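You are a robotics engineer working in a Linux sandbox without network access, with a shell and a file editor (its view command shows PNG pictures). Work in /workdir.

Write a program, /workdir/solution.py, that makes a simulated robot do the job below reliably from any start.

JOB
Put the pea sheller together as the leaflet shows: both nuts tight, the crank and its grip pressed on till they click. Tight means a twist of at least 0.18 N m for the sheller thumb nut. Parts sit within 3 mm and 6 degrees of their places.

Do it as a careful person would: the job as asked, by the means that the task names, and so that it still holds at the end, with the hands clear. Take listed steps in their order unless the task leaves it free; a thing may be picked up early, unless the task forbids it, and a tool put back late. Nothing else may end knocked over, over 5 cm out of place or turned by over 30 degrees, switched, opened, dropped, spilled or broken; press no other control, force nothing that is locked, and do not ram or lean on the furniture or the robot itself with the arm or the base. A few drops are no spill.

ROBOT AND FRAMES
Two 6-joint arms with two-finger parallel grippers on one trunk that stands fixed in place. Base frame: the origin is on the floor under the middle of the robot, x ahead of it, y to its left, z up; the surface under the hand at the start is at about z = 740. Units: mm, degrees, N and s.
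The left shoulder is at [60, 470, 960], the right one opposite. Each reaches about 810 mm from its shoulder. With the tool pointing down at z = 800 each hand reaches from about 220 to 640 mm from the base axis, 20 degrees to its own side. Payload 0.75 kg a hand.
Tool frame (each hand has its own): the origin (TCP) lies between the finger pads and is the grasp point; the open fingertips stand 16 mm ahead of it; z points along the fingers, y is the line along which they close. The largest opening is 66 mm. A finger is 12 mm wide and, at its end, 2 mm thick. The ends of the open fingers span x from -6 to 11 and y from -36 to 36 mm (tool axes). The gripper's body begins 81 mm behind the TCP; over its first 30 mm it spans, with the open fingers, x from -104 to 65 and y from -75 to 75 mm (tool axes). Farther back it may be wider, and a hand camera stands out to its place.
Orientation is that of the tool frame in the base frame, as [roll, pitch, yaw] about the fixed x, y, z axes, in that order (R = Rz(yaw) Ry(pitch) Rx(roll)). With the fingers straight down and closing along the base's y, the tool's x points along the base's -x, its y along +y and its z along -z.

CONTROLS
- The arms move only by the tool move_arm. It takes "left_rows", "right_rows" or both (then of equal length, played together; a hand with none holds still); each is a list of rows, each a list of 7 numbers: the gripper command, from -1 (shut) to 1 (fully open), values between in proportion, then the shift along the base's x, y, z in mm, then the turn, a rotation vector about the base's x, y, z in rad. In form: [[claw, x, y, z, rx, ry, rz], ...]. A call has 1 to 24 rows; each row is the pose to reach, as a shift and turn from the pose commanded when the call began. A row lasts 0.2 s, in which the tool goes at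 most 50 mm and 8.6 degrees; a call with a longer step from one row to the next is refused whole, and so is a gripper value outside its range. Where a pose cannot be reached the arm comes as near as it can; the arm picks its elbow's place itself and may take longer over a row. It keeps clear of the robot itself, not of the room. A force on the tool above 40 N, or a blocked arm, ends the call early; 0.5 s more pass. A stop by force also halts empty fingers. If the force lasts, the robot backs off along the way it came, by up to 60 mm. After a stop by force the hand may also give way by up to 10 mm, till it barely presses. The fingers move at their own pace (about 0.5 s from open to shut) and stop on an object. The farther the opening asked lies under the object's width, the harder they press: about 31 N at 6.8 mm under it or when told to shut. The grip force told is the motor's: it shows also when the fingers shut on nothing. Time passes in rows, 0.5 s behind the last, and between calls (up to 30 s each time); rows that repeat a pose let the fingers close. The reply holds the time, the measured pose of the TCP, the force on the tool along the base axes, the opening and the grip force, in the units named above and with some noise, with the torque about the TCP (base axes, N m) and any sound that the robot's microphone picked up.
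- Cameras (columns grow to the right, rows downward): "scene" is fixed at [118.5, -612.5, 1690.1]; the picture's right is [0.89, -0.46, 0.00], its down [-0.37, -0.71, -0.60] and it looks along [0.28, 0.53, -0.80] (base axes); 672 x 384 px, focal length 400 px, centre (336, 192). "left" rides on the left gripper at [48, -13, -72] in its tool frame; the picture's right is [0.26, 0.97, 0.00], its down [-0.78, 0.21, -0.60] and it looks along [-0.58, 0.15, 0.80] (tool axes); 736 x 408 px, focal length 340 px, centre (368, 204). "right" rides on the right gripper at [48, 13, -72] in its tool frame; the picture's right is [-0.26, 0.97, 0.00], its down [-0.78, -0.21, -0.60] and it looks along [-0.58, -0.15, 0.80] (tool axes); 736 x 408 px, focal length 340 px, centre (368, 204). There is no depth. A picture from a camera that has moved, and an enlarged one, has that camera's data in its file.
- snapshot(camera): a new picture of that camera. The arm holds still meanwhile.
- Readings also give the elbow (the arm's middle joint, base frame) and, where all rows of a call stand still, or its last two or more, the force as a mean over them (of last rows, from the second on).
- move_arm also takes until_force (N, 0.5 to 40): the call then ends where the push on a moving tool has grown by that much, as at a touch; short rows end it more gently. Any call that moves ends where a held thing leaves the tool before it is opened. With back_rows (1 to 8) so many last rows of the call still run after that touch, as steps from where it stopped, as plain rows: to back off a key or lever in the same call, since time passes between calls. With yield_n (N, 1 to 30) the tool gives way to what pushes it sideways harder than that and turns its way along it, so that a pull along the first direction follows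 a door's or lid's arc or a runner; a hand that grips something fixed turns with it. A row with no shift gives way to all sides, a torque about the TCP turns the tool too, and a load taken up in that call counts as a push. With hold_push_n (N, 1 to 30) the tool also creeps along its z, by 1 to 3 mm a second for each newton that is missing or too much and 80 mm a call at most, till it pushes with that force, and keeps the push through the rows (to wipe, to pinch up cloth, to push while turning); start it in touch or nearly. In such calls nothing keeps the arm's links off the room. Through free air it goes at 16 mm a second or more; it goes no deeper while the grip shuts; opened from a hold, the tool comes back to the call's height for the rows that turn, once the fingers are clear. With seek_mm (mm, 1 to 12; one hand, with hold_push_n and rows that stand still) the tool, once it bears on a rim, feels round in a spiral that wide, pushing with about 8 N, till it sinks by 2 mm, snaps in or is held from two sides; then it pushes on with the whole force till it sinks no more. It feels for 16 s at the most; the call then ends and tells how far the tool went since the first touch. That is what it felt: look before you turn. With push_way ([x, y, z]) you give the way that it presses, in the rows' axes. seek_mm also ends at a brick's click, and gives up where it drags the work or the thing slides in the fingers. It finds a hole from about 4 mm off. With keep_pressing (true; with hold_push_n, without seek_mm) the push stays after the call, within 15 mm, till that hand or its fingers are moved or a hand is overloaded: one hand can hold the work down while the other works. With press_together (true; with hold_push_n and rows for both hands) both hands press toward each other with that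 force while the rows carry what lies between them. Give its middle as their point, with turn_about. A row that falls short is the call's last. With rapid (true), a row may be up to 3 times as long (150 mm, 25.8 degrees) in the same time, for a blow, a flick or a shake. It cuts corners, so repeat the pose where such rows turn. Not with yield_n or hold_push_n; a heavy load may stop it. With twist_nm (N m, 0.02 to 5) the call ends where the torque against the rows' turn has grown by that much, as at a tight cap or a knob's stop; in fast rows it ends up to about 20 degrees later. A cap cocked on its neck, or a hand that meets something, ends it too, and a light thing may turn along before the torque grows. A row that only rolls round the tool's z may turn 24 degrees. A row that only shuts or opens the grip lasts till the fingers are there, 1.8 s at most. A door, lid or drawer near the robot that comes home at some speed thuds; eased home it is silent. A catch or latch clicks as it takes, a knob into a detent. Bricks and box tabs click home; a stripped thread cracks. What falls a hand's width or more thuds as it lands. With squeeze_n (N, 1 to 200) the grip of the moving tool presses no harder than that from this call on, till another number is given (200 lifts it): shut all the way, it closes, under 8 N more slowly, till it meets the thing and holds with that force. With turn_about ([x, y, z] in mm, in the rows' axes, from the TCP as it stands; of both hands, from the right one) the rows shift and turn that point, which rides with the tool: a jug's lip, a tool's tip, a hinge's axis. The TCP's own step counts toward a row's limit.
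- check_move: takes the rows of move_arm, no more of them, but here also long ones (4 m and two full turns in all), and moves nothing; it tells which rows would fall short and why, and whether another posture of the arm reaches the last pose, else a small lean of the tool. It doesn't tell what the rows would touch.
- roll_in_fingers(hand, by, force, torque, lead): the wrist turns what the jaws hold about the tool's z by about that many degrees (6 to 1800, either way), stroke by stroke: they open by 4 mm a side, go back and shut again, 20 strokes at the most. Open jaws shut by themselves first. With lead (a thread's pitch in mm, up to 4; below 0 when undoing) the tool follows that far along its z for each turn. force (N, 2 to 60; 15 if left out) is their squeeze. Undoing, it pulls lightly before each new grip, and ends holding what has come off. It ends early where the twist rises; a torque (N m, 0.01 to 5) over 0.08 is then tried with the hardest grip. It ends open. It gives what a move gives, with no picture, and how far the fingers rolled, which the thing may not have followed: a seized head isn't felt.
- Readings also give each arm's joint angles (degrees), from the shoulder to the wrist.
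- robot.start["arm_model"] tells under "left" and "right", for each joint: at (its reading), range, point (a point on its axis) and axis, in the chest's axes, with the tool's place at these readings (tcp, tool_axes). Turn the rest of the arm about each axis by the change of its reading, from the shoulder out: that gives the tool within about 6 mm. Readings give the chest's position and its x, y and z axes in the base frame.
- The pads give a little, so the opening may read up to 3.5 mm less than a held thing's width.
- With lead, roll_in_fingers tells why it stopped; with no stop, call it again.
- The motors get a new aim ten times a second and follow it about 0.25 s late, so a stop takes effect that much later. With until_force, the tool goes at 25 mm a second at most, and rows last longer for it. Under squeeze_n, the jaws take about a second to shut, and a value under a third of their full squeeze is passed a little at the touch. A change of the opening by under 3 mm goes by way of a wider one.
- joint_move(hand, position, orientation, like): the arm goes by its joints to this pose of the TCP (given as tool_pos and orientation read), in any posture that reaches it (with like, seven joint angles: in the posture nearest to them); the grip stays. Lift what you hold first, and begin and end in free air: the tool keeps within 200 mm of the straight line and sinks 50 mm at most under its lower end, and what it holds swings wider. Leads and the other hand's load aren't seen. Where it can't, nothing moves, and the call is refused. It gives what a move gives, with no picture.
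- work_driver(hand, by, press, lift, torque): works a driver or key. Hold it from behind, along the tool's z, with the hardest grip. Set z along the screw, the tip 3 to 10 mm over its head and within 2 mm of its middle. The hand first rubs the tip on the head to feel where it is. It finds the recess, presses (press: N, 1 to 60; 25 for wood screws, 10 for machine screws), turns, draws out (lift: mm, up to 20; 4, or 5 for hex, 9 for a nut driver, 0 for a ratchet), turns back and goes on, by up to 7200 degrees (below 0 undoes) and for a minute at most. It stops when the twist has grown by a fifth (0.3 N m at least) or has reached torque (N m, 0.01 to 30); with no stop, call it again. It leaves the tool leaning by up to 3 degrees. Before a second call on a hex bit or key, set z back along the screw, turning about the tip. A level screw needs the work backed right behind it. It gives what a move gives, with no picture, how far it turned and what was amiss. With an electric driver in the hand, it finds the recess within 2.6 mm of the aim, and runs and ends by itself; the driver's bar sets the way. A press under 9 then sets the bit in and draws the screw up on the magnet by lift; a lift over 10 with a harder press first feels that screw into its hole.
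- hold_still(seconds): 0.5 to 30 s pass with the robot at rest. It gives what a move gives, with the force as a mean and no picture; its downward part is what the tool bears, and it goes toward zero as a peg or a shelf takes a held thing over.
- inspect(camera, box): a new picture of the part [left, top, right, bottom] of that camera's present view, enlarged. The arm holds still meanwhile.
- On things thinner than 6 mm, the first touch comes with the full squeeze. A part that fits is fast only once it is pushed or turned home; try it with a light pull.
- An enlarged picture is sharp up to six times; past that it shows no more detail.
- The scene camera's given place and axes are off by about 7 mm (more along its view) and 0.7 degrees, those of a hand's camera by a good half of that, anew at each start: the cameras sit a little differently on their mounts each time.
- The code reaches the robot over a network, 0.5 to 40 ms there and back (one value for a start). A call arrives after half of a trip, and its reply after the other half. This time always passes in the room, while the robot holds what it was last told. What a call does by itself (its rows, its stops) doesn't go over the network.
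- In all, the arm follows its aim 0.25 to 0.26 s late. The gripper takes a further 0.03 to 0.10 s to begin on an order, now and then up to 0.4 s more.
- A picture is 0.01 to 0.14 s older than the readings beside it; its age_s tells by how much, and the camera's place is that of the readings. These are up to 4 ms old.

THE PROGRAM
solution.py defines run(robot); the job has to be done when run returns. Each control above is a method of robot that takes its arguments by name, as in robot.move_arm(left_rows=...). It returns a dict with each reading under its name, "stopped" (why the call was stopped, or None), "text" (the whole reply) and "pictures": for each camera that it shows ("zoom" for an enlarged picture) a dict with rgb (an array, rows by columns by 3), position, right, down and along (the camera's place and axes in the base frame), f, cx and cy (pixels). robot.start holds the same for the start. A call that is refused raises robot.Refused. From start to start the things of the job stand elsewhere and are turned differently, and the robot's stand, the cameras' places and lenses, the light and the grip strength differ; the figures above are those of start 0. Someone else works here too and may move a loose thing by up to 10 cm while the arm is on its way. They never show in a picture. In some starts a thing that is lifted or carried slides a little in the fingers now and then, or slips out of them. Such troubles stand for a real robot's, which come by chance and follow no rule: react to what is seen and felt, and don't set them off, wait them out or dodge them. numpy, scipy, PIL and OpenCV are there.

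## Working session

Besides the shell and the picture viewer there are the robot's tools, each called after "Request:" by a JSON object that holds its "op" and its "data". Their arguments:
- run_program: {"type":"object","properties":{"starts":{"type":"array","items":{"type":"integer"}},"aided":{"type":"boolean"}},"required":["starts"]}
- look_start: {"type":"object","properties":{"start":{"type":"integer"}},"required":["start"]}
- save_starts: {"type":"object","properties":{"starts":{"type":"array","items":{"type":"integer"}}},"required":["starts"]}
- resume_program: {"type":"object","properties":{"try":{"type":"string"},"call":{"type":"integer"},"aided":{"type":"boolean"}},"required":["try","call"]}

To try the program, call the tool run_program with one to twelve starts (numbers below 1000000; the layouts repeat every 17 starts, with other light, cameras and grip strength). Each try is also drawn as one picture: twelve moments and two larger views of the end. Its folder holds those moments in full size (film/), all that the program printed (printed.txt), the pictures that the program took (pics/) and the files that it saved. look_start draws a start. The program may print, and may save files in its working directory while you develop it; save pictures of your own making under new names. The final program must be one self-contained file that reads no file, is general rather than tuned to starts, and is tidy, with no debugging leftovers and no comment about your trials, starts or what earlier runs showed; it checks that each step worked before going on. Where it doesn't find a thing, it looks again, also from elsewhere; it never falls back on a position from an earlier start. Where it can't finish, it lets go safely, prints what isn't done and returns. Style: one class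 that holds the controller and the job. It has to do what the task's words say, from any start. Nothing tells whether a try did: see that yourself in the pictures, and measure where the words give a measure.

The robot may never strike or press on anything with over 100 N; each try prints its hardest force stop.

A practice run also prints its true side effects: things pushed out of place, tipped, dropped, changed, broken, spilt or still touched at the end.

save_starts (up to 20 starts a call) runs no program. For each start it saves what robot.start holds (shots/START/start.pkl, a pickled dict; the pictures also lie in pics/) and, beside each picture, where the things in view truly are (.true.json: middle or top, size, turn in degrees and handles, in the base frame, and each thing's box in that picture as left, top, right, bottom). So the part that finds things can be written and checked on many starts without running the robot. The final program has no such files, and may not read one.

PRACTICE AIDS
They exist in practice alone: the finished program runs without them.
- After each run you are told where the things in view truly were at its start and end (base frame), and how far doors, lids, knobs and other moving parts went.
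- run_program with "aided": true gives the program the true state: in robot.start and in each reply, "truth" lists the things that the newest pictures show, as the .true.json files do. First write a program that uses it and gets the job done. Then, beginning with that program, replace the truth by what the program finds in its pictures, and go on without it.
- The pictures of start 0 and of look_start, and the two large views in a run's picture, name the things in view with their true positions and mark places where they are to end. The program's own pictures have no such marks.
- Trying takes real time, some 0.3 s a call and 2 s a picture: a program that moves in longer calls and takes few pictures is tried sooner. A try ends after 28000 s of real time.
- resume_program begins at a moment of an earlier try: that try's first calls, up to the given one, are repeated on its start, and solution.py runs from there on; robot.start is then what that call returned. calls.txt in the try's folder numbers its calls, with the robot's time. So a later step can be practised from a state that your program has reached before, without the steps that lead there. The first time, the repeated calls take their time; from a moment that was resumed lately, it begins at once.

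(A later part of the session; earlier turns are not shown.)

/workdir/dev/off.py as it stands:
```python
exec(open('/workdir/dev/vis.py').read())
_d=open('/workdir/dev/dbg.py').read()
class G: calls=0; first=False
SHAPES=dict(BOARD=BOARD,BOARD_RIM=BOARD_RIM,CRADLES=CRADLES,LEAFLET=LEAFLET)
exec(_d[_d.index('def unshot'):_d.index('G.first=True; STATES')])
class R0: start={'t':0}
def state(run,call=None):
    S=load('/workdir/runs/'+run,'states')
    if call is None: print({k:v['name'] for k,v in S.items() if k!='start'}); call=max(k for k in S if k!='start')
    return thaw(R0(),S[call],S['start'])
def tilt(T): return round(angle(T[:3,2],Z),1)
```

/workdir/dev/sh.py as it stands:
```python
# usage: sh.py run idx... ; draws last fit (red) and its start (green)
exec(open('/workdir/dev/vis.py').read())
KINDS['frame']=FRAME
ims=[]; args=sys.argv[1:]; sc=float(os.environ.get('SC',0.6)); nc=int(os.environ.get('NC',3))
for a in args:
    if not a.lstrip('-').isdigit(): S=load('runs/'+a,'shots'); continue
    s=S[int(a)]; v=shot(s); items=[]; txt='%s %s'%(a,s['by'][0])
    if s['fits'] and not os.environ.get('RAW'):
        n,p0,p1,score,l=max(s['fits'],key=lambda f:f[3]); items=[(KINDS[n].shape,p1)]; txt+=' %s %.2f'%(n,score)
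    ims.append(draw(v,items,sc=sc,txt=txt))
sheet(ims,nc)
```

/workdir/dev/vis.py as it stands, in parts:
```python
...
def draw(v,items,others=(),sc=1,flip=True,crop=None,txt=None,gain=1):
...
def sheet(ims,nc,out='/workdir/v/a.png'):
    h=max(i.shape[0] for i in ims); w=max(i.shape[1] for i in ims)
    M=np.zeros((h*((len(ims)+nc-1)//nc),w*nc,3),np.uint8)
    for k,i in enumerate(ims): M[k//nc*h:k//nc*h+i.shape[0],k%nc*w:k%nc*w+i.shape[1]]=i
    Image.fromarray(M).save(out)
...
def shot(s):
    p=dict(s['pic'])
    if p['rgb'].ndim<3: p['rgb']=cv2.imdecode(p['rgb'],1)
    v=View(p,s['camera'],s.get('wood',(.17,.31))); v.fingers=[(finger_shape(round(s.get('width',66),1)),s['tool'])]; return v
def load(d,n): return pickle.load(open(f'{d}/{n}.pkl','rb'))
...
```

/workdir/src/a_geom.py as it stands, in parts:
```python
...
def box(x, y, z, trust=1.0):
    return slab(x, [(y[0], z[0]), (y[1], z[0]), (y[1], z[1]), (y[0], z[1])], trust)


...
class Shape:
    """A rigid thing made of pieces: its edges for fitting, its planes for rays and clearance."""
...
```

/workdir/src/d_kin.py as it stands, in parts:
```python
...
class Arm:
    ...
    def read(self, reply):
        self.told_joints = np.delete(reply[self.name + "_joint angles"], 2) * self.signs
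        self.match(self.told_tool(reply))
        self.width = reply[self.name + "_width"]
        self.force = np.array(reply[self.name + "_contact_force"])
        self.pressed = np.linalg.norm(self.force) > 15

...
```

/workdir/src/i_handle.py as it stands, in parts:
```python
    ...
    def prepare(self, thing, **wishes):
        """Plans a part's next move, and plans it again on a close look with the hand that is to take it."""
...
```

```bash
cd /workdir && cat dev/full.py; echo; grep -v "   sight" runs/028_start32/o.txt | sed -n '95,135p' | cut -c1-230; echo ....; grep -v "   sight" runs/028_start41/o.txt | sed -n '100,190p' | cut -c1-200
```

```text
def run(robot):
    j=begin(robot)
    try: j.work()
    except Exception: log(traceback.format_exc()); print('CRASH')
    finish(j)

[572 689s] gauge 0.67 785 d [ 0.1  0.1 -0.   0.  -0.1  0. ] w 49.3 v 252
[573 691s]   settle True [ 0.7 -0.3 -1.8] [-0.   0.3  0.1] n 0
[581 704s] prepare pod guide left at [329.8   9.1 754.6] moved [-0.   0.8  0.3] tilt 0.3 m 0.64 w 50 way [ 0.  0. -1.] spot None v 253
[589 713s] pick width 49.1 fit 0.69 855.0 [ 0.4 -0.2 -0.5] hold-nom [-0.  -0.4 -0.  -0.4  0.  -0.3]
[590 713s] gauge 0.62 771 d [-0.1 -0.2 -0.1 -0.3 -0.  -0.5] w 49.1 v 255
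[594 721s] gauge 0.64 771 d [ 0.1 -0.3  0.1  0.1  0.  -0.1] w 49.1 v 257
[595 723s]   settle True [ 0.2 -0.3 -0.8] [-0.2 -0.1  0. ] n 0
[599 727s] feed True [0.5 0.5 0.9] [-0.  -0.4  0. ] calls 4
[605 732s] misfit pod guide 0.67 717 [0.9 0.2 0.  0.5 0.5 0.7] TRUE [0.2 0.  0.8] yaw -180 tilt 0  v 259
===== [605 732s] bridge cpu 159 wall 1769
[609 739s] prepare bridge right at [ 463.2 -371.4  756.5] moved [ 1.2 -1.5 -0.6] tilt 3.6 m 0.86 w 12 way [-0.7  0.  -0.7] spot None v 260
[617 748s] pick width 11.4 fit 0.6 317.5 [-0.   1.6 -0.2] hold-nom [-0.  -0.2 -0.   0.   0.  -0.3]
[618 748s] gauge 0.78 198 d [-0.1 -0.6  0.1 -1.5  0.1  0.6] w 11.4 v 262
[621 754s] gauge 0.77 195 d [ 0.1  0.5 -0.  -0.4 -0.   0.4] w 11.4 v 264
[626 758s]   settle True [0.5 0.2 0.7] [ 0.1 -0.2 -0.1] n 4
[629 762s] feed True [-0.7 -0.  -0.3] [0.  0.3 0.1] calls 3
[635 767s] misfit bridge 0.73 576 [ 0.4 -0.4 -0.3 -0.8 -0.2  0.8] TRUE [-0.9 -0.3  1.6] yaw 0 tilt 0  v 266
===== [635 767s] thumb nut cpu 162 wall 1835
[639 774s] prepare thumb nut left at [471.  311.5 757.8] moved [-1.7 -0.3 -0.2] tilt 0.5 m 0.81 w 26.6 way [ 0.  0. -1.] spot None v 267
[647 783s] pick width 25.0 fit 0.7 258.0 [-0.2  1.1 -0.1] hold-nom [-0.   0.2 -0.   0.3 -0.   0.3]
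[648 783s] gauge 0.77 212 d [-0.2  0.4 -0.  -0.9  0.  -1.9] w 25.0 v 269
[651 790s] gauge 0.76 216 d [ 0.  -0.1 -0.   0.1 -0.  -0.3] w 25.0 v 271
[652 790s]   settle True [-0.2 -0.3 -0.2] [ 0.1 -0.2 -0.1] n 0
[655 793s] feed True [ 0.2 -0.   6.6] [-0.3 -0.   0.2] calls 3
[661 797s] misfit thumb nut 0.79 259 [ 0.6  1.   0.  -0.1 -0.1  0.4] TRUE [-0.   0.3  6.8] yaw 31 tilt 0  v 273
[670 812s] roll 310 False J6 154.18 at [-62.4  18.9 175.8] tilt 0.1 F [0.6 0.8 1.6] M [-0.17, 0.12, 0.05] w 25.4 27.1
[674 818s] roll back -154.11 [-62.9  19.  192. ]
[678 824s] roll 310 False J6 154.63 at [-62.5  18.2 175.3] tilt 0.1 F [-0.9  0.   3. ] M [-0.1, 0.08, 0.03] w 25.4 27.2
[682 830s] roll back -154.19 [-62.5  18.9 192.1]
[686 836s] roll 310 False J6 154.63 at [-62.3  19.  174. ] tilt 0.3 F [-2.5  0.8  2.6] M [0.0, 0.09, 0.09] w 26.2 26.8
[690 842s] roll back -154.05 [-62.3  19.  190.7]
[694 849s] roll 310 False J6 154.48 at [-62.5  19.  172.9] tilt 0.2 F [-1.6  2.2  3.1] M [-0.11, 0.1, 0.01] w 25.8 27.0
[698 855s] roll back -154.27 [-62.7  19.5 189. ]
[702 861s] roll 310 False J6 154.37 at [-62.   19.1 172.6] tilt 0.2 F [ 0.6 -1.3 -0.6] M [-0.16, 0.11, 0.06] w 25.4 27.2
[706 867s] roll back -154.37 [-62.2  19.2 188.3]
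[710 874s] roll 310 False J6 154.2 at [-62.6  18.7 172. ] tilt 0.2 F [ 0.  -0.8  0.5] M [0.01, 0.18, 0.04] w 25.6 27.8
[714 879s] roll back -154.31 [-62.9  19.2 187.7]
[718 886s] roll 310 False J6 153.99 at [-62.4  19.2 170.4] tilt 0.3 F [-3.   1.1  0.5] M [0.07, 0.01, 0.11] w 26.0 26.9
[722 892s] roll back -154.26 [-62.1  19.5 187. ]
[726 896s] roll 310 True J6 -130.08 at [-58.1  18.6 169.9] tilt 0.7 F [ 5.3 -5.8  0.6] M [-0.08, 0.16, -0.29] w 24.9 26.7
[730 899s] roll back -154.61 [-64.8  22.9 192.2]
....
[569 744s] prepare pod guide right at [ 567.  -138.6  754.3] moved [-0.3 -1.3 -0.6] tilt 0.9 m 0.73 w 50 way [ 0.   0.3 -1. ] spot None v 185
[578 754s] pick width 49.2 fit 0.72 849.0 [-0.7 -0.6 -0.2] hold-nom [ 0.   0.1 -0.  -0.1 -0.  -0.5]
[579 754s] gauge 0.65 793 d [ 0.5  0.4 -0.1 -0.2 -0.3 -0. ] w 49.2 v 187
[582 760s] gauge 0.66 779 d [-0.2  0.4 -0.1 -0.3 -0.   0.1] w 49.2 v 189
[589 768s]   settle True [ 0.9 -0.2  1. ] [0.1 0.4 0.2] n 6
[592 773s] feed True [-0.6 -0.1 -0.1] [-0.1 -0.   0.1] calls 3
[598 778s] misfit pod guide 0.7 502 [-0.2  0.1 -0.2  0.1 -0.5  0.1] TRUE [0.  0.  0.8] yaw -180 tilt 0  v 191
===== [598 778s] pod guide cpu 162 wall 1838
[601 782s] prepare pod guide right at [ 576.1 -307.2  763.5] moved [-0.1 -1.6 -8.7] tilt 0.5 m 0.75 w 50 way [ 0.  0. -1.] spot None v 192
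[611 793s] pick width 49.3 fit 0.68 855.0 [-0.  -0.   0.4] hold-nom [ 0.  -0.1  0.  -0.6 -0.  -0.3]
[612 793s] gauge 0.62 751 d [-0.   0.5 -0.1  0.6 -0.4 -1. ] w 49.3 v 194
[615 800s] gauge 0.67 751 d [ 0.  -0.2  0.   0.2 -0.  -0.2] w 49.3 v 196
[621 805s]   settle True [ 0.2  0.5 -1.1] [-0.3  0.2 -0. ] n 5
[626 811s] feed True [-0.2 -0.4  0. ] [0.1 0.1 0.1] calls 5
[632 816s] misfit pod guide 0.77 853 [-0.5  0.3 -0.2  0.4 -0.8  0. ] TRUE [-0.   0.   0.8] yaw 0 tilt 0  v 198
===== [632 816s] bridge cpu 166 wall 1899
[635 821s] prepare bridge right at [ 544.2 -454.7  762. ] moved [-1.7 -2.3 -0.1] tilt 2.1 m 0.87 w 12 way [ 0.3  0.  -1. ] spot None v 199
[644 830s] pick width 11.6 fit 0.82 296.25 [0.2 0.2 0.3] hold-nom [-0.  -0.7 -0.  -0.1  0.  -0.1]
[645 830s] gauge 0.82 224 d [ 0.4 -0.2  0.   0.2 -0.1 -0.3] w 11.6 v 201
[648 836s] gauge 0.78 224 d [ 0.   0.1  0.  -0.1  0.  -0. ] w 11.6 v 203
[652 839s]   settle True [-0.1 -0.6 -0.2] [ 0.1  0.5 -0.2] n 3
[655 843s] feed True [ 0.7 -0.1 -0.6] [-0.  -0.  -0.1] calls 3
[661 847s] misfit bridge 0.79 624 [0.4 0.4 0.  0.4 0.1 0.3] TRUE [0.  0.7 1.6] yaw 0 tilt 0  v 205
===== [661 847s] thumb nut cpu 168 wall 1949
[665 855s] prepare thumb nut left at [385.2  89.8 747.7] moved [ 1.1 -2.7  3.2] tilt 1.1 m 0.79 w 26.6 way [-0.5  0.  -0.9] spot None v 206
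[674 864s] pick width 25.8 fit 0.73 225.6 [ 0.1  0.3 -0.1] hold-nom [ 0.  -0.  -0.   0.1 -0.  -0.1]
[675 864s] gauge 0.71 182 d [ 0.3 -2.7  0.3  0.1 -0.   0.2] w 25.8 v 208
[680 880s] gauge 0.63 186 d [-0.2 -0.4 -0.2  0.3  0.1 -0.2] w 25.8 v 210
[686 886s]   settle True [0.4 0.3 1.2] [-0.3 -0.3 -0.1] n 5
[690 890s] feed True [-2.2 -1.   8. ] [-0.7  0.6  0. ] calls 4
[695 894s] SETBACK the frame isn't where it was v 211 ['install', 'verify', 'misfit', 'check_frame']
===== [695 894s] setback cpu 174 wall 2027
[701 901s] misfit thumb nut 0.66 263 [-1.6  1.3  0.   0.4 -0.3  1.3] TRUE [0.  0.  6.8] yaw -128 tilt 0  v 214
[711 920s] roll 310 False J6 154.25 at [-63.2  21.3 176.6] tilt 0.3 F [-3.  -3.1  1.8] M [-0.04, -0.18, 0.0] w 25.1 33.1
[715 927s] roll back -154.3 [-62.5  19.2 195. ]
[720 934s] roll 310 False J6 153.89 at [-62.3  20.9 177.4] tilt 0.5 F [-2.8 -2.5  3.1] M [0.07, -0.23, 0.03] w 25.3 32.5
[724 940s] roll back -154.04 [-63.2  19.1 192.7]
[728 946s] roll 310 False J6 154.41 at [-62.3  21.3 172.9] tilt 0.3 F [-1.8 -0.9  1.9] M [0.08, -0.22, 0.04] w 25.4 33.0
[732 952s] roll back -154.29 [-62.4  20.3 191.5]
[737 960s] roll 310 False J6 154.32 at [-63.8  21.6 171.6] tilt 0.2 F [-1.4 -0.4  2.7] M [-0.04, -0.13, 0.01] w 25.7 33.5
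[741 966s] roll back -154.48 [-63.3  19.4 191.8]
[745 973s] roll 310 False J6 154.09 at [-61.9  21.4 171.7] tilt 0.2 F [-2.6 -1.4  0. ] M [0.03, -0.21, 0.06] w 25.3 32.8
[749 979s] roll back -154.34 [-62.7  19.3 189.5]
[753 985s] roll 310 False J6 154.05 at [-63.4  21.5 171.5] tilt 0.1 F [-2.8 -1.1  4.3] M [0.09, -0.25, 0.09] w 25.3 32.8
[757 991s] roll back -154.17 [-62.9  19.5 188.6]
[761 998s] roll 310 False J6 154.11 at [-61.   21.  171.8] tilt 0.1 F [-2.7 -2.8 -0.2] M [0.06, -0.19, 0.04] w 25.7 33.0
[765 1004s] roll back -154.18 [-62.2  18.7 188.8]
[771 1010s] roll 310 True J6 -94.19 at [-62.2  20.  171. ] tilt 0.3 F [0.1 1.2 1. ] M [-0.07, 0.0, -0.26] w 25.0 33.0
[775 1014s] roll back -154.53 [-57.7  19.4 197.9]
[779 1019s] roll 60 True J6 -151.37 at [-61.6  21.2 170.5] tilt 0.2 F [0.9 0.5 0.3] M [-0.15, 0.02, -0.17] w 25.3 33.1
[785 1023s] misfit thumb nut 0.72 260 [ 1.7 -0.   0.   0.5  1.5  0.9] TRUE [0.  0.  0.8] yaw -155 tilt 0  v 217
===== [785 1023s] thumb nut cpu 176 wall 2286
[789 1033s] prepare thumb nut left at [460.2 422.  748.5] moved [-1.8  0.5 -0.1] tilt 1.9 m 0.85 w 26.6 way [ 0.  0. -1.] spot None v 218
[796 1041s] pick width 25.8 fit 0.75 261.6 [ 0.1 -0.8 -0.5] hold-nom [ 0.   0.  -0.   0.6 -0.  -0.1]
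[797 1041s] gauge 0.78 217 d [ 0.5 -0.9  0.  -0.8  0.1  0.9] w 25.8 v 220
[800 1045s] gauge 0.78 220 d [-0.2 -0.2 -0.   0.   0.1  0. ] w 25.8 v 222
[802 1046s]   settle True [ 0.  -0.2 -1.4] [-0.3 -0.1 -0.1] n 1
[805 1050s] feed True [ 0.1 -0.6  6.7] [-0.4 -0.1 -0.2] calls 3
[811 1054s] misfit thumb nut 0.76 260 [ 0.6 -0.9 -0.1  0.8 -0.4  0.7] TRUE [0.  0.  6.8] yaw 16 tilt 0  v 224
[820 1069s] roll 310 False J6 154.61 at [ 61.5  18.7 177.3] tilt 0.4 F [ 0.  -1.1  7.4] M [0.04, 0.01, 0.02] w 25.4 33.0
[824 1075s] roll back -154.29 [ 60.9  20.6 195.5]
[828 1082s] roll 310 False J6 154.17 at [ 62.4  20.9 175.4] tilt 0.2 F [-3.4  4.8  4.8] M [-0.08, -0.08, 0.01] w 25.4 33.4
[832 1088s] roll back -154.33 [ 61.7  21.4 193.3]
[837 1095s] roll 310 False J6 154.38 at [ 62.1  20.2 175.1] tilt 0.5 F [-1.1  2.5  0.3] M [-0.11, -0.18, 0.01] w 25.1 33.2
[841 1101s] roll back -154.12 [ 63.1  22.2 190. ]
[846 1108s] roll 310 False J6 154.13 at [ 62.2  20.9 173.3] tilt 0.3 F [-2.5  4.1  3.5] M [-0.22, -0.05, 0.02] w 25.9 32.8
[850 1115s] roll back -154.33 [ 61.1  20.8 192.9]
[854 1121s] roll 310 False J6 154.29 at [ 62.9  21.  170.7] tilt 0.3 F [-3.5  4.4  4.1] M [0.02, -0.15, 0.04] w 25.5 33.2
[858 1127s] roll back -154.25 [ 61.1  20.5 190.6]
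[863 1135s] roll 310 False J6 154.66 at [ 62.1  20.1 169.8] tilt 0.3 F [-0.7 -0.3  7.6] M [0.03, 0.11, 0.04] w 25.2 33.1
[867 1141s] roll back -154.06 [ 61.2  20.7 189.7]
[871 1148s] roll 310 False J6 154.35 at [ 62.3  20.5 169.2] tilt 0.1 F [ 0.  -2.3  7.8] M [-0.05, 0.07, 0.04] w 25.3 32.8
[875 1153s] roll back -154.02 [ 62.   20.6 187.4]
[879 1158s] roll 310 True J6 -87.14 at [ 62.8  18.7 170.9] tilt 0.1 F [-0.4  1.6  1. ] M [-0.12, -0.02, -0.38] w 25.6 32.6
[883 1162s] roll back -154.76 [ 61.4  18.6 198.7]
[888 1168s] roll 60 True J6 -142.01 at [ 62.1  20.1 171.4] tilt 0.8 F [ 0.2  0.3 -0.3] M [0.01, 0.04, -0.13] w 25.2 32.9
[894 1172s] misfit thumb nut 0.62 262 [ 1.  -2.  -0.   1.8 -2.6  1.8] TRUE [0.  1.  0.8] yaw -30 tilt 0  v 227
===== [894 1172s] crank cpu 180 wall 2671
[898 1184s] prepare crank right at [ 441.8 -362.7  763.5] moved [-1.5 -2.  -0.4] tilt 0.0 m 0.76 w 24 way [-0.5  0.  -0.9] spot [518.  -12.8 739.9] v 228
[907 1199s] pick width 22.3 fit 0.69 312.0 [-0.1 -0.9 -0.1] hold-nom [-0.   0.2  0.  -0.4  0.  -1. ]
[908 1199s] gauge 0.65 280 d [-1.  -0.1 -1.5  0.8 -0.3 -1.1] w 22.3 v 230
[911 1207s] gauge 0.65 274 d [-0.4  0.2  0.5  0.4  0.1 -0.2] w 22.2 v 231
[912 1209s]   settle True [-1.  -0.6 -1.2] [-0.2 -0.1  0.1] n 0
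[915 1212s] SETBACK something lies where the crank was to go v 231 ['install', 'fit_part', 'put_down']
===== [915 1212s] setback cpu 191 wall 2741
[916 1212s] gauge 0.66 277 d [-0.   0.   0.1  0.1 -0.  -0.1] w 22.2 v 232
[917 1212s] gauge 0.66 277 d [-0.  0.  0. -0. -0. -0.] w 22.2 v 233
[919 1215s] gauge 0.65 277 d [ 0.   0.  -0.   0.   0.  -0.1] w 22.2 v 234
[921 1218s]   settle True [ 1.6 -0.8  1. ] [-0.1  0.  -0.1] n 1
[930 1234s] prepare crank right at [ 540.2 -119.3  754.2] moved [0.4 1.2 0.1] tilt 0.2 m 0.8 w 24 way [-0.5  0.  -0.9] spot [527.5 -10.5 739.9] v 236
[942 1248s] pick width 22.2 fit 0.74 460.5 [-0.  -0.1  0.1] hold-nom [-0.   1.4 -0.   0.4  0.   0.4]
```

```bash
cd /workdir && sed -n '165,200p' runs/028_start32/o.txt | cut -c1-230; echo; sed -n '14,26p;40,50p;155,185p' runs/028_start38/o.txt | grep -v "   sight" | cut -c1-230; echo; sed -n '142,152p' runs/028_start33/o.txt | cut -c1-200
```

```text
[736 907s] roll 60 True J6 -131.95 at [-57.5  19.2 171.4] tilt 0.9 F [-0.2  0.1  0.4] M [-0.05, -0.03, -0.18] w 24.5 26.9
[741 910s]   sight 0.52 392 [-0.   0.   1.1 -1.9  0.7 -0. ] v 275
[742 910s] misfit thumb nut 0.66 259 [ 0.3  2.7  0.  -0.4 -0.   0.6] TRUE [0.3 0.4 0.8] yaw 1 tilt 0  v 276
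===== [742 910s] thumb nut cpu 167 wall 2140
[745 915s] prepare thumb nut left at [260.9 442.9 749.5] moved [-0.1  1.2  0.6] tilt 5.3 m 0.76 w 26.6 way [ 0.  0. -1.] spot None v 277
[751 921s]   settle False [0.7 2.3 4.8] [ 0.6 -0.5  0.5] n 1
[752 923s] SETBACK the fingers met something on the way to the thumb nut v 278 ['install', 'fit_part', 'pick']
===== [752 923s] setback cpu 169 wall 2155
[755 926s]   sight 0.58 1339 [ 0.   0.   0.1 -0.1 -1.3  0. ] v 279
[757 929s] prepare thumb nut left at [261.2 442.2 749.1] moved [-0.3  0.4 -0.2] tilt 4.0 m 0.81 w 26.6 way [-0.3  0.  -1. ] spot None v 280
[764 936s]   settle False [-1.1  3.5  4.4] [ 0.5 -0.3  0.3] n 1
[765 938s] SETBACK the fingers met something on the way to the thumb nut v 281 ['install', 'fit_part', 'pick']
===== [765 938s] setback cpu 171 wall 2173
[768 941s]   sight 0.59 1156 [ 0.   0.   0.  -0.4 -0.1 -0. ] v 282
[770 944s] prepare thumb nut left at [261.8 442.2 748.9] moved [-0.6 -0.3 -0.2] tilt 1.2 m 0.78 w 26.6 way [-0.3  0.  -1. ] spot None v 283
[775 950s] !! move_arm ['stopped in row 5 (left hand): the force on the tool passed its limit at 42 N (the readings are from after the stop); the commanded pose is now the measured one']
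[775 950s] SETBACK the arm was stopped: stopped in row 5 (left hand): the force on the tool passed its limit at 42 N (the readings are from after the stop); the commanded pose is now the measured one v 284 ['install', 'fit_part', 
===== [775 950s] setback cpu 172 wall 2190
[778 954s]   sight 0.57 1298 [ 0.   0.  -0.   0.1 -0.1  0.1] v 285
[780 957s] prepare thumb nut left at [261.2 442.4 749.1] moved [-0.9  0.1  0.2] tilt 2.0 m 0.78 w 26.6 way [-0.3  0.  -1. ] spot None v 286
[787 965s] pick width 25.7 fit 0.69 218.4 [ 0.9 -0.1 -0.1] hold-nom [ 0.   0.1 -0.   1.2 -0.  -0.5]
[788 965s] gauge 0.67 222 d [-0.3 -0.4 -0.1  0.5 -0.  -0.8] w 25.7 v 288
[791 976s]   sight 0.44 442 [ 0.  -0.  -0.1  0.2  1.6 -0.1] v 289
[792 976s] gauge 0.77 223 d [-0.2  3.2 -0.1 -0.1  0.   0. ] w 25.7 v 290
[795 979s]   settle True [-0.2  0.  -0.5] [-0.2  0.2  0.1] n 2
[797 981s] feed True [-0.3 -0.5  6.3] [ 0.2 -0.1  0.2] calls 2
[802 985s]   sight 0.55 454 [ 0.   0.  -0.1 -0.6  0.1  0. ] v 291
[803 985s] misfit thumb nut 0.76 256 [ 0.7  0.4 -0.1 -0.2  0.  -0.2] TRUE [ 0.5 -0.3  6.8] yaw -160 tilt 0  v 292
[807 995s]   sight 0.51 913 [-0.   0.   0.1 -0.  -0.1  0. ] v 293
[812 1002s] roll 310 False J6 153.96 at [ 61.5  18.8 174.6] tilt 0.3 F [-3.1  3.7  1.1] M [-0.09, -0.06, 0.03] w 25.8 27.3
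[816 1008s] roll back -154.32 [ 61.6  19.4 191.2]
[820 1014s] roll 310 False J6 154.08 at [ 62.1  19.4 173.8] tilt 0.1 F [-1.3  0.3  2. ] M [-0.21, 0.07, 0.02] w 25.2 27.7
[824 1020s] roll back -154.19 [ 61.8  20.  191.1]
[828 1027s] roll 310 False J6 154.1 at [ 61.6  19.  172.3] tilt 0.1 F [-1.9  1.8 -0.8] M [-0.18, 0.04, -0.01] w 25.7 26.5
[832 1033s] roll back -154.45 [ 62.  21. 191.]
[836 1039s] roll 310 False J6 154.08 at [ 61.6  18.8 171.9] tilt 0.4 F [-2.2  1.9  1.8] M [-0.11, -0.04, 0.0] w 25.8 27.3

[234 265s] tow 2 from [488.4  59.5 740. ] -97.13 goal [345.  94. 740.] -90.0 got [346.5  93.1 739.9] -91.86
===== [234 265s] white pea catcher cpu 105 wall 843
[238 274s] prepare white pea catcher right at [408.3 -58.8 754.7] moved [1.2 1.3 0.9] tilt 0.2 m 0.84 w 2.8 way [ 0.  0. -1.] spot None v 139
[248 284s] pick width 1.7 fit 0.72 420.0 [ 0.2 -0.3 -0.4] hold-nom [-0.   0.1  0.   0.3  0.   1.2]
[249 284s] gauge 0.65 298 d [-0.2  0.3  0.3  0.6 -0.3  0.6] w 1.7 v 141
[249 284s] SETBACK as it is held, the white pea catcher can't be set down there v 141 ['install', 'fit_part', 'mount', 'insert', 'bring']
===== [249 284s] setback cpu 107 wall 875
[250 284s] gauge 0.65 298 d [-0.1 -0.2  0.1  0.4 -0.  -0. ] w 1.7 v 142
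[251 284s] gauge 0.65 298 d [-0.  -0.1  0.   0.1 -0.  -0. ] w 1.7 v 143
[253 286s] gauge 0.66 298 d [-0.  -0.1  0.   0.1 -0.  -0. ] w 1.7 v 144
[307 352s] pick width 2.0 fit 0.74 470.0 [ 0.2  0.3 -0.2] hold-nom [-0.  -0.1 -0.  -0.1  0.   0.7]
[308 352s] gauge 0.62 315 d [ 0.2  0.8 -0.2  1.6 -0.1  0.4] w 2.0 v 155
[310 356s] gauge 0.7 302 d [-0.5 -0.1  0.3  0.8 -0.3  0. ] w 2.0 v 156
[312 359s]   settle True [ 0.4 -0.8 -1.1] [0.4 0.3 0. ] n 1
[320 371s] prepare yellow hull catcher left at [415.5 -34.3 754.8] moved [3.  0.8 1.7] tilt 0.4 m 0.75 w 2.8 way [ 0.  0. -1.] spot None v 157
[332 385s]   settle False [-1.3 -1.6 -3.2] [-0.5  0.2 -0.1] n 5
[333 386s] SETBACK the fingers met something on the way to the yellow hull catcher v 158 ['install', 'fit_part', 'pick']
===== [333 386s] setback cpu 121 wall 1080
[338 396s] prepare yellow hull catcher left at [414.1 -33.9 754.8] moved [-2.1  0.1 -0.5] tilt 0.5 m 0.87 w 2.8 way [ 0.  0. -1.] spot None v 160
[346 406s] pick width 2.2 fit 0.57 425.0 [-0.5 -0.1  0.7] hold-nom [ 0.  -0.2  0.  -0.7  0.  -0.8]
[659 800s] gauge 0.58 687 d [-0.  -0.1 -0.2 -0.2  0.   0.4] w 1.9 v 236
[666 807s]   settle True [-0.7  0.1 -0.3] [-0.2 -0.1  0.1] n 6
[669 811s] feed True [-0.4  0.2 -0.3] [-0.  -0.5 -0. ] calls 3
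[675 819s] misfit pod guide 0.7 546 [-0.1 -0.2 -0.1 -0.   0.   0.8] TRUE [-0.5  0.   0.8] yaw 0 tilt 0  v 238
===== [675 819s] bridge cpu 186 wall 1942
[679 828s] prepare bridge right at [ 485.4 -463.2  757. ] moved [-1.   0.2  0. ] tilt 4.1 m 0.9 w 12 way [-0.5  0.  -0.9] spot None v 239
[688 837s] pick width 11.6 fit 0.88 291.25 [-0.3  0.3 -0.4] hold-nom [ 0.   0.4  0.   1.2 -0.   0.9]
[689 837s] gauge 0.78 181 d [ 0.3  0.4  0.2 -1.3 -0.  -0.2] w 11.6 v 241
[690 840s] !! move_arm ['stopped in row 7 (right hand): the held thing left the tool; the commanded pose is now the measured one']
[690 840s] SETBACK the arm was stopped: stopped in row 7 (right hand): the held thing left the tool; the commanded pose is now the measured one v 241 ['install', 'fit_part', 'mount', 'insert', 'bring', 'travel', 'follow', 'play']
===== [690 840s] setback cpu 189 wall 1967
[709 865s] prepare bridge right at [ 483.8 -461.   756.6] moved [-0.6  1.7  0.6] tilt 3.7 m 0.87 w 12 way [-0.5  0.  -0.9] spot None v 250
[720 876s] pick width 11.8 fit 0.88 298.75 [-0.4 -0.1  0. ] hold-nom [ 0.   0.2 -0.   0.4  0.   0.7]
[721 876s] gauge 0.77 179 d [-0.4  0.5  0.1 -1.2 -0.   0. ] w 11.8 v 252
[724 882s] gauge 0.76 179 d [ 0.1 -0.3  0.2 -0.2 -0.2  0.1] w 11.8 v 254
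[728 886s]   settle True [-0.  -0.4 -0.7] [ 0.   0.4 -0.1] n 3
[732 890s] feed True [-1.7 -0.9 -0.1] [-0.1 -0.1 -0.3] calls 4
[738 895s] misfit bridge 0.82 519 [ 1.1 -0.3  0.1 -1.2 -0.2  0.8] TRUE [-0.  -0.4  1.6] yaw 0 tilt 0  v 256
===== [738 895s] thumb nut cpu 194 wall 2055
[741 902s] prepare thumb nut left at [355.1 230.1 758.2] moved [-1.7  1.7  0.5] tilt 2.4 m 0.76 w 26.6 way [-0.3  0.  -1. ] spot None v 257
[750 911s] pick width 25.4 fit 0.69 222.0 [ 0.2  0.6 -0. ] hold-nom [ 0.  -0.2  0.  -1.1 -0.  -0.7]
[751 911s] gauge 0.72 211 d [ 0.3  2.6  0.1 -0.2  0.2  0.4] w 25.4 v 259
[754 915s] gauge 0.77 212 d [ 0.4 -0.   0.1 -0.  -0.  -0.1] w 25.5 v 261
[755 916s]   settle True [0.2 0.2 0.4] [ 0.2  0.1 -0.1] n 0
[760 927s] feed False [ 2.3 -0.4 14.8] [ 0.5  0.4 -0.2] calls 5
[762 928s] gauge 0.71 200 d [-0.5 -6.7 -0.2  0.  -0.1 -0.8] w 25.7 v 262

[635 827s] misfit pod guide 0.69 870 [ 0.3  0.   0.1 -0.3 -0.7  1. ] TRUE [-0.4 -1.   0.8] yaw 0 tilt 0  v 233
===== [635 827s] bridge cpu 194 wall 1901
[638 832s] prepare bridge right at [ 530.8 -156.9  752.9] moved [ 0.4 -1.5 -1. ] tilt 1.1 m 0.82 w 12 way [-0.3  0.  -1. ] spot None v 234
[649 843s]   settle False [-1.4  2.8  4.5] [0.  0.5 0.1] n 5
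[650 845s] SETBACK the fingers met something on the way to the bridge v 235 ['install', 'fit_part', 'pick']
===== [650 845s] setback cpu 196 wall 1921
[653 850s]   sight 0.5 1885 [-0.  -0.1  0.2  0.4 -1.4 -0.1] v 236
[655 854s] prepare bridge right at [ 530.4 -155.7  753.1] moved [-0.8  0.8  0.6] tilt 1.0 m 0.83 w 12 way [ 0.  0. -1.] spot None v 237
[663 863s] pick width 11.4 fit 0.91 251.25 [-0.1 -0.6 -0.2] hold-nom [-0.   0.   0.  -0.2  0.  -0.5]
[664 863s] gauge 0.78 172 d [ 0.3 -0.4 -0.2 -0.4  0.2  0.1] w 11.4 v 239
[667 869s] gauge 0.75 169 d [ 0.4 -0.1  0.   0.1 -0.1  0.1] w 11.4 v 241
```

```bash
cd /workdir && RAW=1 SC=0.55 NC=3 python3 dev/sh.py 028_start32 278 281 284 028_start41 211 231 028_start33 235
```

```text
(no output)
```

View /workdir/v/a.png

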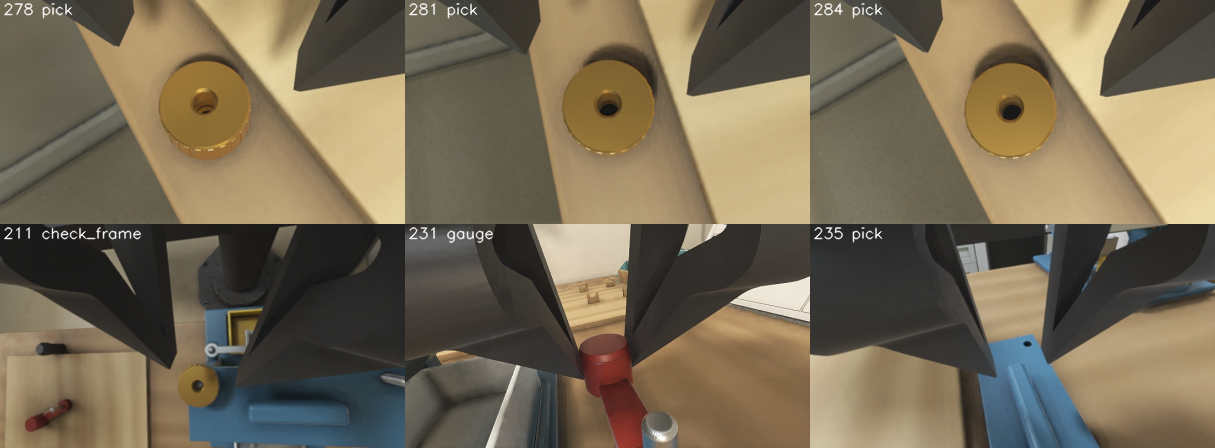

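```bash
cd /workdir && grep -h "left the tool\|has left the fingers" runs/02[678]_start*/o.txt | grep SETBACK | cut -c1-200; grep -c "left the tool" runs/02[678]_start*/o.txt | grep -v ":0"; cat > dev/t28.py <<'E'
exec(open('/workdir/dev/off.py').read())
for d in sorted(glob.glob('/workdir/runs/02[78]_start*')):
    try: S=load(d,'states'); T=load(d,'truths')
    except Exception: continue
    k=min(k for k in S if k!='start'); st=S[k]
    al=[t for c,x in T if c<=k for t in (x.get('things',x) if isinstance(x,dict) else x)]
    fr=[t for t in al if t['name']=='sheller frame'][-1]
    sh=st['rest']['frame'][:2,3]-fr['centre'][:2]
    bs={tuple(t['centre']) for t in al if 'board' in t['name']}
    out=[]
    for n in ('left','right'):
        p=st['furn'][n+' board'][1][:2,3]
        b=min(bs,key=lambda b:np.linalg.norm(np.array(b[:2])-p))
        out.append(p-b[:2]-sh)
    print(d[-11:],sh,*out,[ (t['size'],t['yaw']) for t in al if 'board' in t['name']][-1])
E
python3 dev/t28.py
```

```text
[259 332s] SETBACK the bearing fork has left the fingers v 117 ['install', 'fit_part', 'mount', 'insert', 'gauge', 'check_load']
[507 609s] SETBACK the bearing fork has left the fingers v 268 ['install', 'fit_part', 'mount', 'insert', 'gauge', 'check_load']
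[690 840s] SETBACK the arm was stopped: stopped in row 7 (right hand): the held thing left the tool; the commanded pose is now the measured one v 241 ['install', 'fit_part', 'mount', 'insert', 'bring'
runs/028_start38/o.txt:2Traceback (most recent call last):
  File "/workdir/dev/t28.py", line 13, in <module>
    b=min(bs,key=lambda b:np.linalg.norm(np.array(b[:2])-p))
ValueError: min() iterable argument is empty
```

```bash
cd /workdir && python3 - <<'E'
import pickle,glob,json
for d in ['runs/028_start32']:
    T=pickle.load(open(d+'/truths.pkl','rb'))
    print({t['name'] for c,x in T for t in (x.get('things',x) if isinstance(x,dict) else x)})
import os
print(sorted(os.listdir('shots')))
print(os.listdir('runs/028_start32'))
E
grep -il board shots/*/pics/*.true.json | head -30; grep -c "prepare.*moved" runs/028_start32/o.txt; grep -h "isn't where it was\|has moved" runs/02[678]_start*/o.txt | cut -c1-130
```

```text
{'white pea catcher', 'roller spring', 'tin pod guide', 'bronze bearing fork', 'black pressure block', 'blue bridge plate', 'sheller thumb nut', 'sheller crank', 'yellow hull catcher', 'cream top roller', 'black crank grip', 'green drive roller', 'sheller frame'}
['0', '1', '10', '11', '12', '13', '14', '15', '16', '2', '3', '4', '5', '6', '7', '8', '9']
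['film', 'calls.txt', 'truths.pkl', 'solution.py', 'printed.txt', 'moves.pkl', 'shots.pkl', 'pics', 'o.txt', 'film.png', 'states.pkl']
22
[834 1003s] SETBACK the thumb nut isn't where it was v 47
[800 1051s] SETBACK the frame isn't where it was v 245 ['install', 'tighten', 'check_frame']
[817 1079s] SETBACK the frame isn't where it was v 252 ['install', 'tighten', 'check_frame']
[834 1107s] SETBACK the frame isn't where it was v 259 ['install', 'tighten', 'check_frame']
[851 1134s] SETBACK the frame isn't where it was v 266 ['install', 'tighten', 'check_frame']
[868 1162s] SETBACK the frame isn't where it was v 273 ['install', 'tighten', 'check_frame']
[877 1179s] SETBACK the frame isn't where it was v 276 ['install', 'tighten', 'check_frame']
[1108 1510s] SETBACK the crank grip isn't where it was v 309 ['install', 'fit_part', 'prepare']
[1126 1530s] SETBACK the crank grip isn't where it was v 322 ['install', 'fit_part', 'prepare']
[1140 1548s] SETBACK the crank grip isn't where it was v 332 ['install', 'fit_part', 'prepare']
[649 806s] SETBACK the pod guide isn't where it was v 205 ['install', 'fit_part', 'prepare']
[663 825s] SETBACK the pod guide isn't where it was v 212 ['install', 'fit_part', 'prepare']
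[678 844s] SETBACK the pod guide isn't where it was v 220 ['install', 'fit_part', 'prepare']
[693 863s] SETBACK the pod guide isn't where it was v 228 ['install', 'fit_part', 'prepare']
[707 881s] SETBACK the pod guide isn't where it was v 235 ['install', 'fit_part', 'prepare']
[722 901s] SETBACK the pod guide isn't where it was v 243 ['install', 'fit_part', 'prepare']
[737 921s] SETBACK the pod guide isn't where it was v 251 ['install', 'fit_part', 'prepare']
[752 939s] SETBACK the pod guide isn't where it was v 259 ['install', 'fit_part', 'prepare']
[766 958s] SETBACK the pod guide isn't where it was v 266 ['install', 'fit_part', 'prepare']
[780 977s] SETBACK the pod guide isn't where it was v 273 ['install', 'fit_part', 'prepare']
[795 996s] SETBACK the pod guide isn't where it was v 281 ['install', 'fit_part', 'prepare']
[810 1014s] SETBACK the pod guide isn't where it was v 289 ['install', 'fit_part', 'prepare']
[130 133s] SETBACK the thumb nut isn't where it was v 102 ['site_frame', 'prepare']
[403 555s] SETBACK the bearing fork isn't where it was v 167 ['install', 'fit_part', 'prepare']
[641 874s] SETBACK the cream roller isn't where it was v 229 ['install', 'fit_part', 'prepare']
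[508 667s] SETBACK the cream roller isn't where it was v 205 ['install', 'fit_part', 'prepare']
[268 342s] SETBACK the white pea catcher has moved v 144 ['install', 'fit_part', 'pick']
[787 1037s] SETBACK the spring has moved v 366 ['install', 'fit_part', 'pick']
[980 1341s] SETBACK the frame isn't where it was v 402 ['install', 'fit_part', 'mount', 'insert', 'check_frame']
[717 915s] SETBACK the spring isn't where it was v 320 ['install', 'fit_part', 'prepare']
[767 986s] SETBACK the spring has moved v 338 ['install', 'fit_part', 'pick']
[772 997s] SETBACK the spring isn't where it was v 340 ['install', 'fit_part', 'prepare']
[841 1086s] SETBACK the pod guide has moved v 359 ['install', 'fit_part', 'pick']
[318 422s] SETBACK the frame isn't where it was v 138 ['install', 'verify', 'misfit', 'check_frame']
[308 365s] SETBACK the yellow hull catcher has moved v 170 ['install', 'fit_part', 'pick']
[316 384s] SETBACK the yellow hull catcher isn't where it was v 173 ['install', 'fit_part', 'prepare']
[521 667s] SETBACK the green roller isn't where it was v 236 ['install', 'fit_part', 'prepare']
    raise Setback("the %s isn't where it was" % thing.kind.name)
<run_path>.Setback: the green roller isn't where it was
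[654 872s] SETBACK the pod guide has moved v 204 ['install', 'fit_part', 'pick']
[722 962s] SETBACK the thumb nut isn't where it was v 221 ['install', 'fit_part', 'prepare']
[142 177s] SETBACK the pod guide has moved v 90 ['site_frame', 'pick']
[149 191s] SETBACK the pod guide isn't where it was v 93 ['site_frame', 'prepare']
[695 894s] SETBACK the frame isn't where it was v 211 ['install', 'verify', 'misfit', 'check_frame']
[1093 1492s] SETBACK the frame isn't where it was v 348 ['install', 'fit_part', 'mount', 'insert', 'check_frame']
```

```bash
cd /workdir && cat > dev/t28.py <<'E'
exec(open('/workdir/dev/off.py').read())
B=Shape(box((-160,160),(-135,135),(0,9)),3)
ims=[]
for run,idx in (('028_start32',(277,278)),('028_start33',(234,235)),('028_start38',(157,158))):
    j=state(run,min(k for k in load('/workdir/runs/'+run,'states') if k!='start')); S=load('/workdir/runs/'+run,'shots')
    for i in idx:
        v=shot(S[i]); ims.append(draw(v,[(B,j.furniture[n+' board'][1]) for n in('left','right')],sc=0.6,txt=run+' %d'%i))
sheet(ims,2)
E
python3 dev/t28.py; grep -n "has moved\|isn't where\|left the" runs/028_start*/o.txt | grep SETBACK | cut -c1-150
```

```text
runs/028_start28/o.txt:57:[318 422s] SETBACK the frame isn't where it was v 138 ['install', 'verify', 'misfit', 'check_frame']
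runs/028_start30/o.txt:35:[308 365s] SETBACK the yellow hull catcher has moved v 170 ['install', 'fit_part', 'pick']
runs/028_start30/o.txt:38:[316 384s] SETBACK the yellow hull catcher isn't where it was v 173 ['install', 'fit_part', 'prepare']
runs/028_start34/o.txt:83:[521 667s] SETBACK the green roller isn't where it was v 236 ['install', 'fit_part', 'prepare']
runs/028_start38/o.txt:165:[690 840s] SETBACK the arm was stopped: stopped in row 7 (right hand): the held thing left the tool; the commanded pose is 
runs/028_start39/o.txt:155:[654 872s] SETBACK the pod guide has moved v 204 ['install', 'fit_part', 'pick']
runs/028_start39/o.txt:178:[722 962s] SETBACK the thumb nut isn't where it was v 221 ['install', 'fit_part', 'prepare']
runs/028_start40/o.txt:9:[142 177s] SETBACK the pod guide has moved v 90 ['site_frame', 'pick']
runs/028_start40/o.txt:12:[149 191s] SETBACK the pod guide isn't where it was v 93 ['site_frame', 'prepare']
runs/028_start41/o.txt:160:[695 894s] SETBACK the frame isn't where it was v 211 ['install', 'verify', 'misfit', 'check_frame']
runs/028_start46/o.txt:250:[1093 1492s] SETBACK the frame isn't where it was v 348 ['install', 'fit_part', 'mount', 'insert', 'check_frame']
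```

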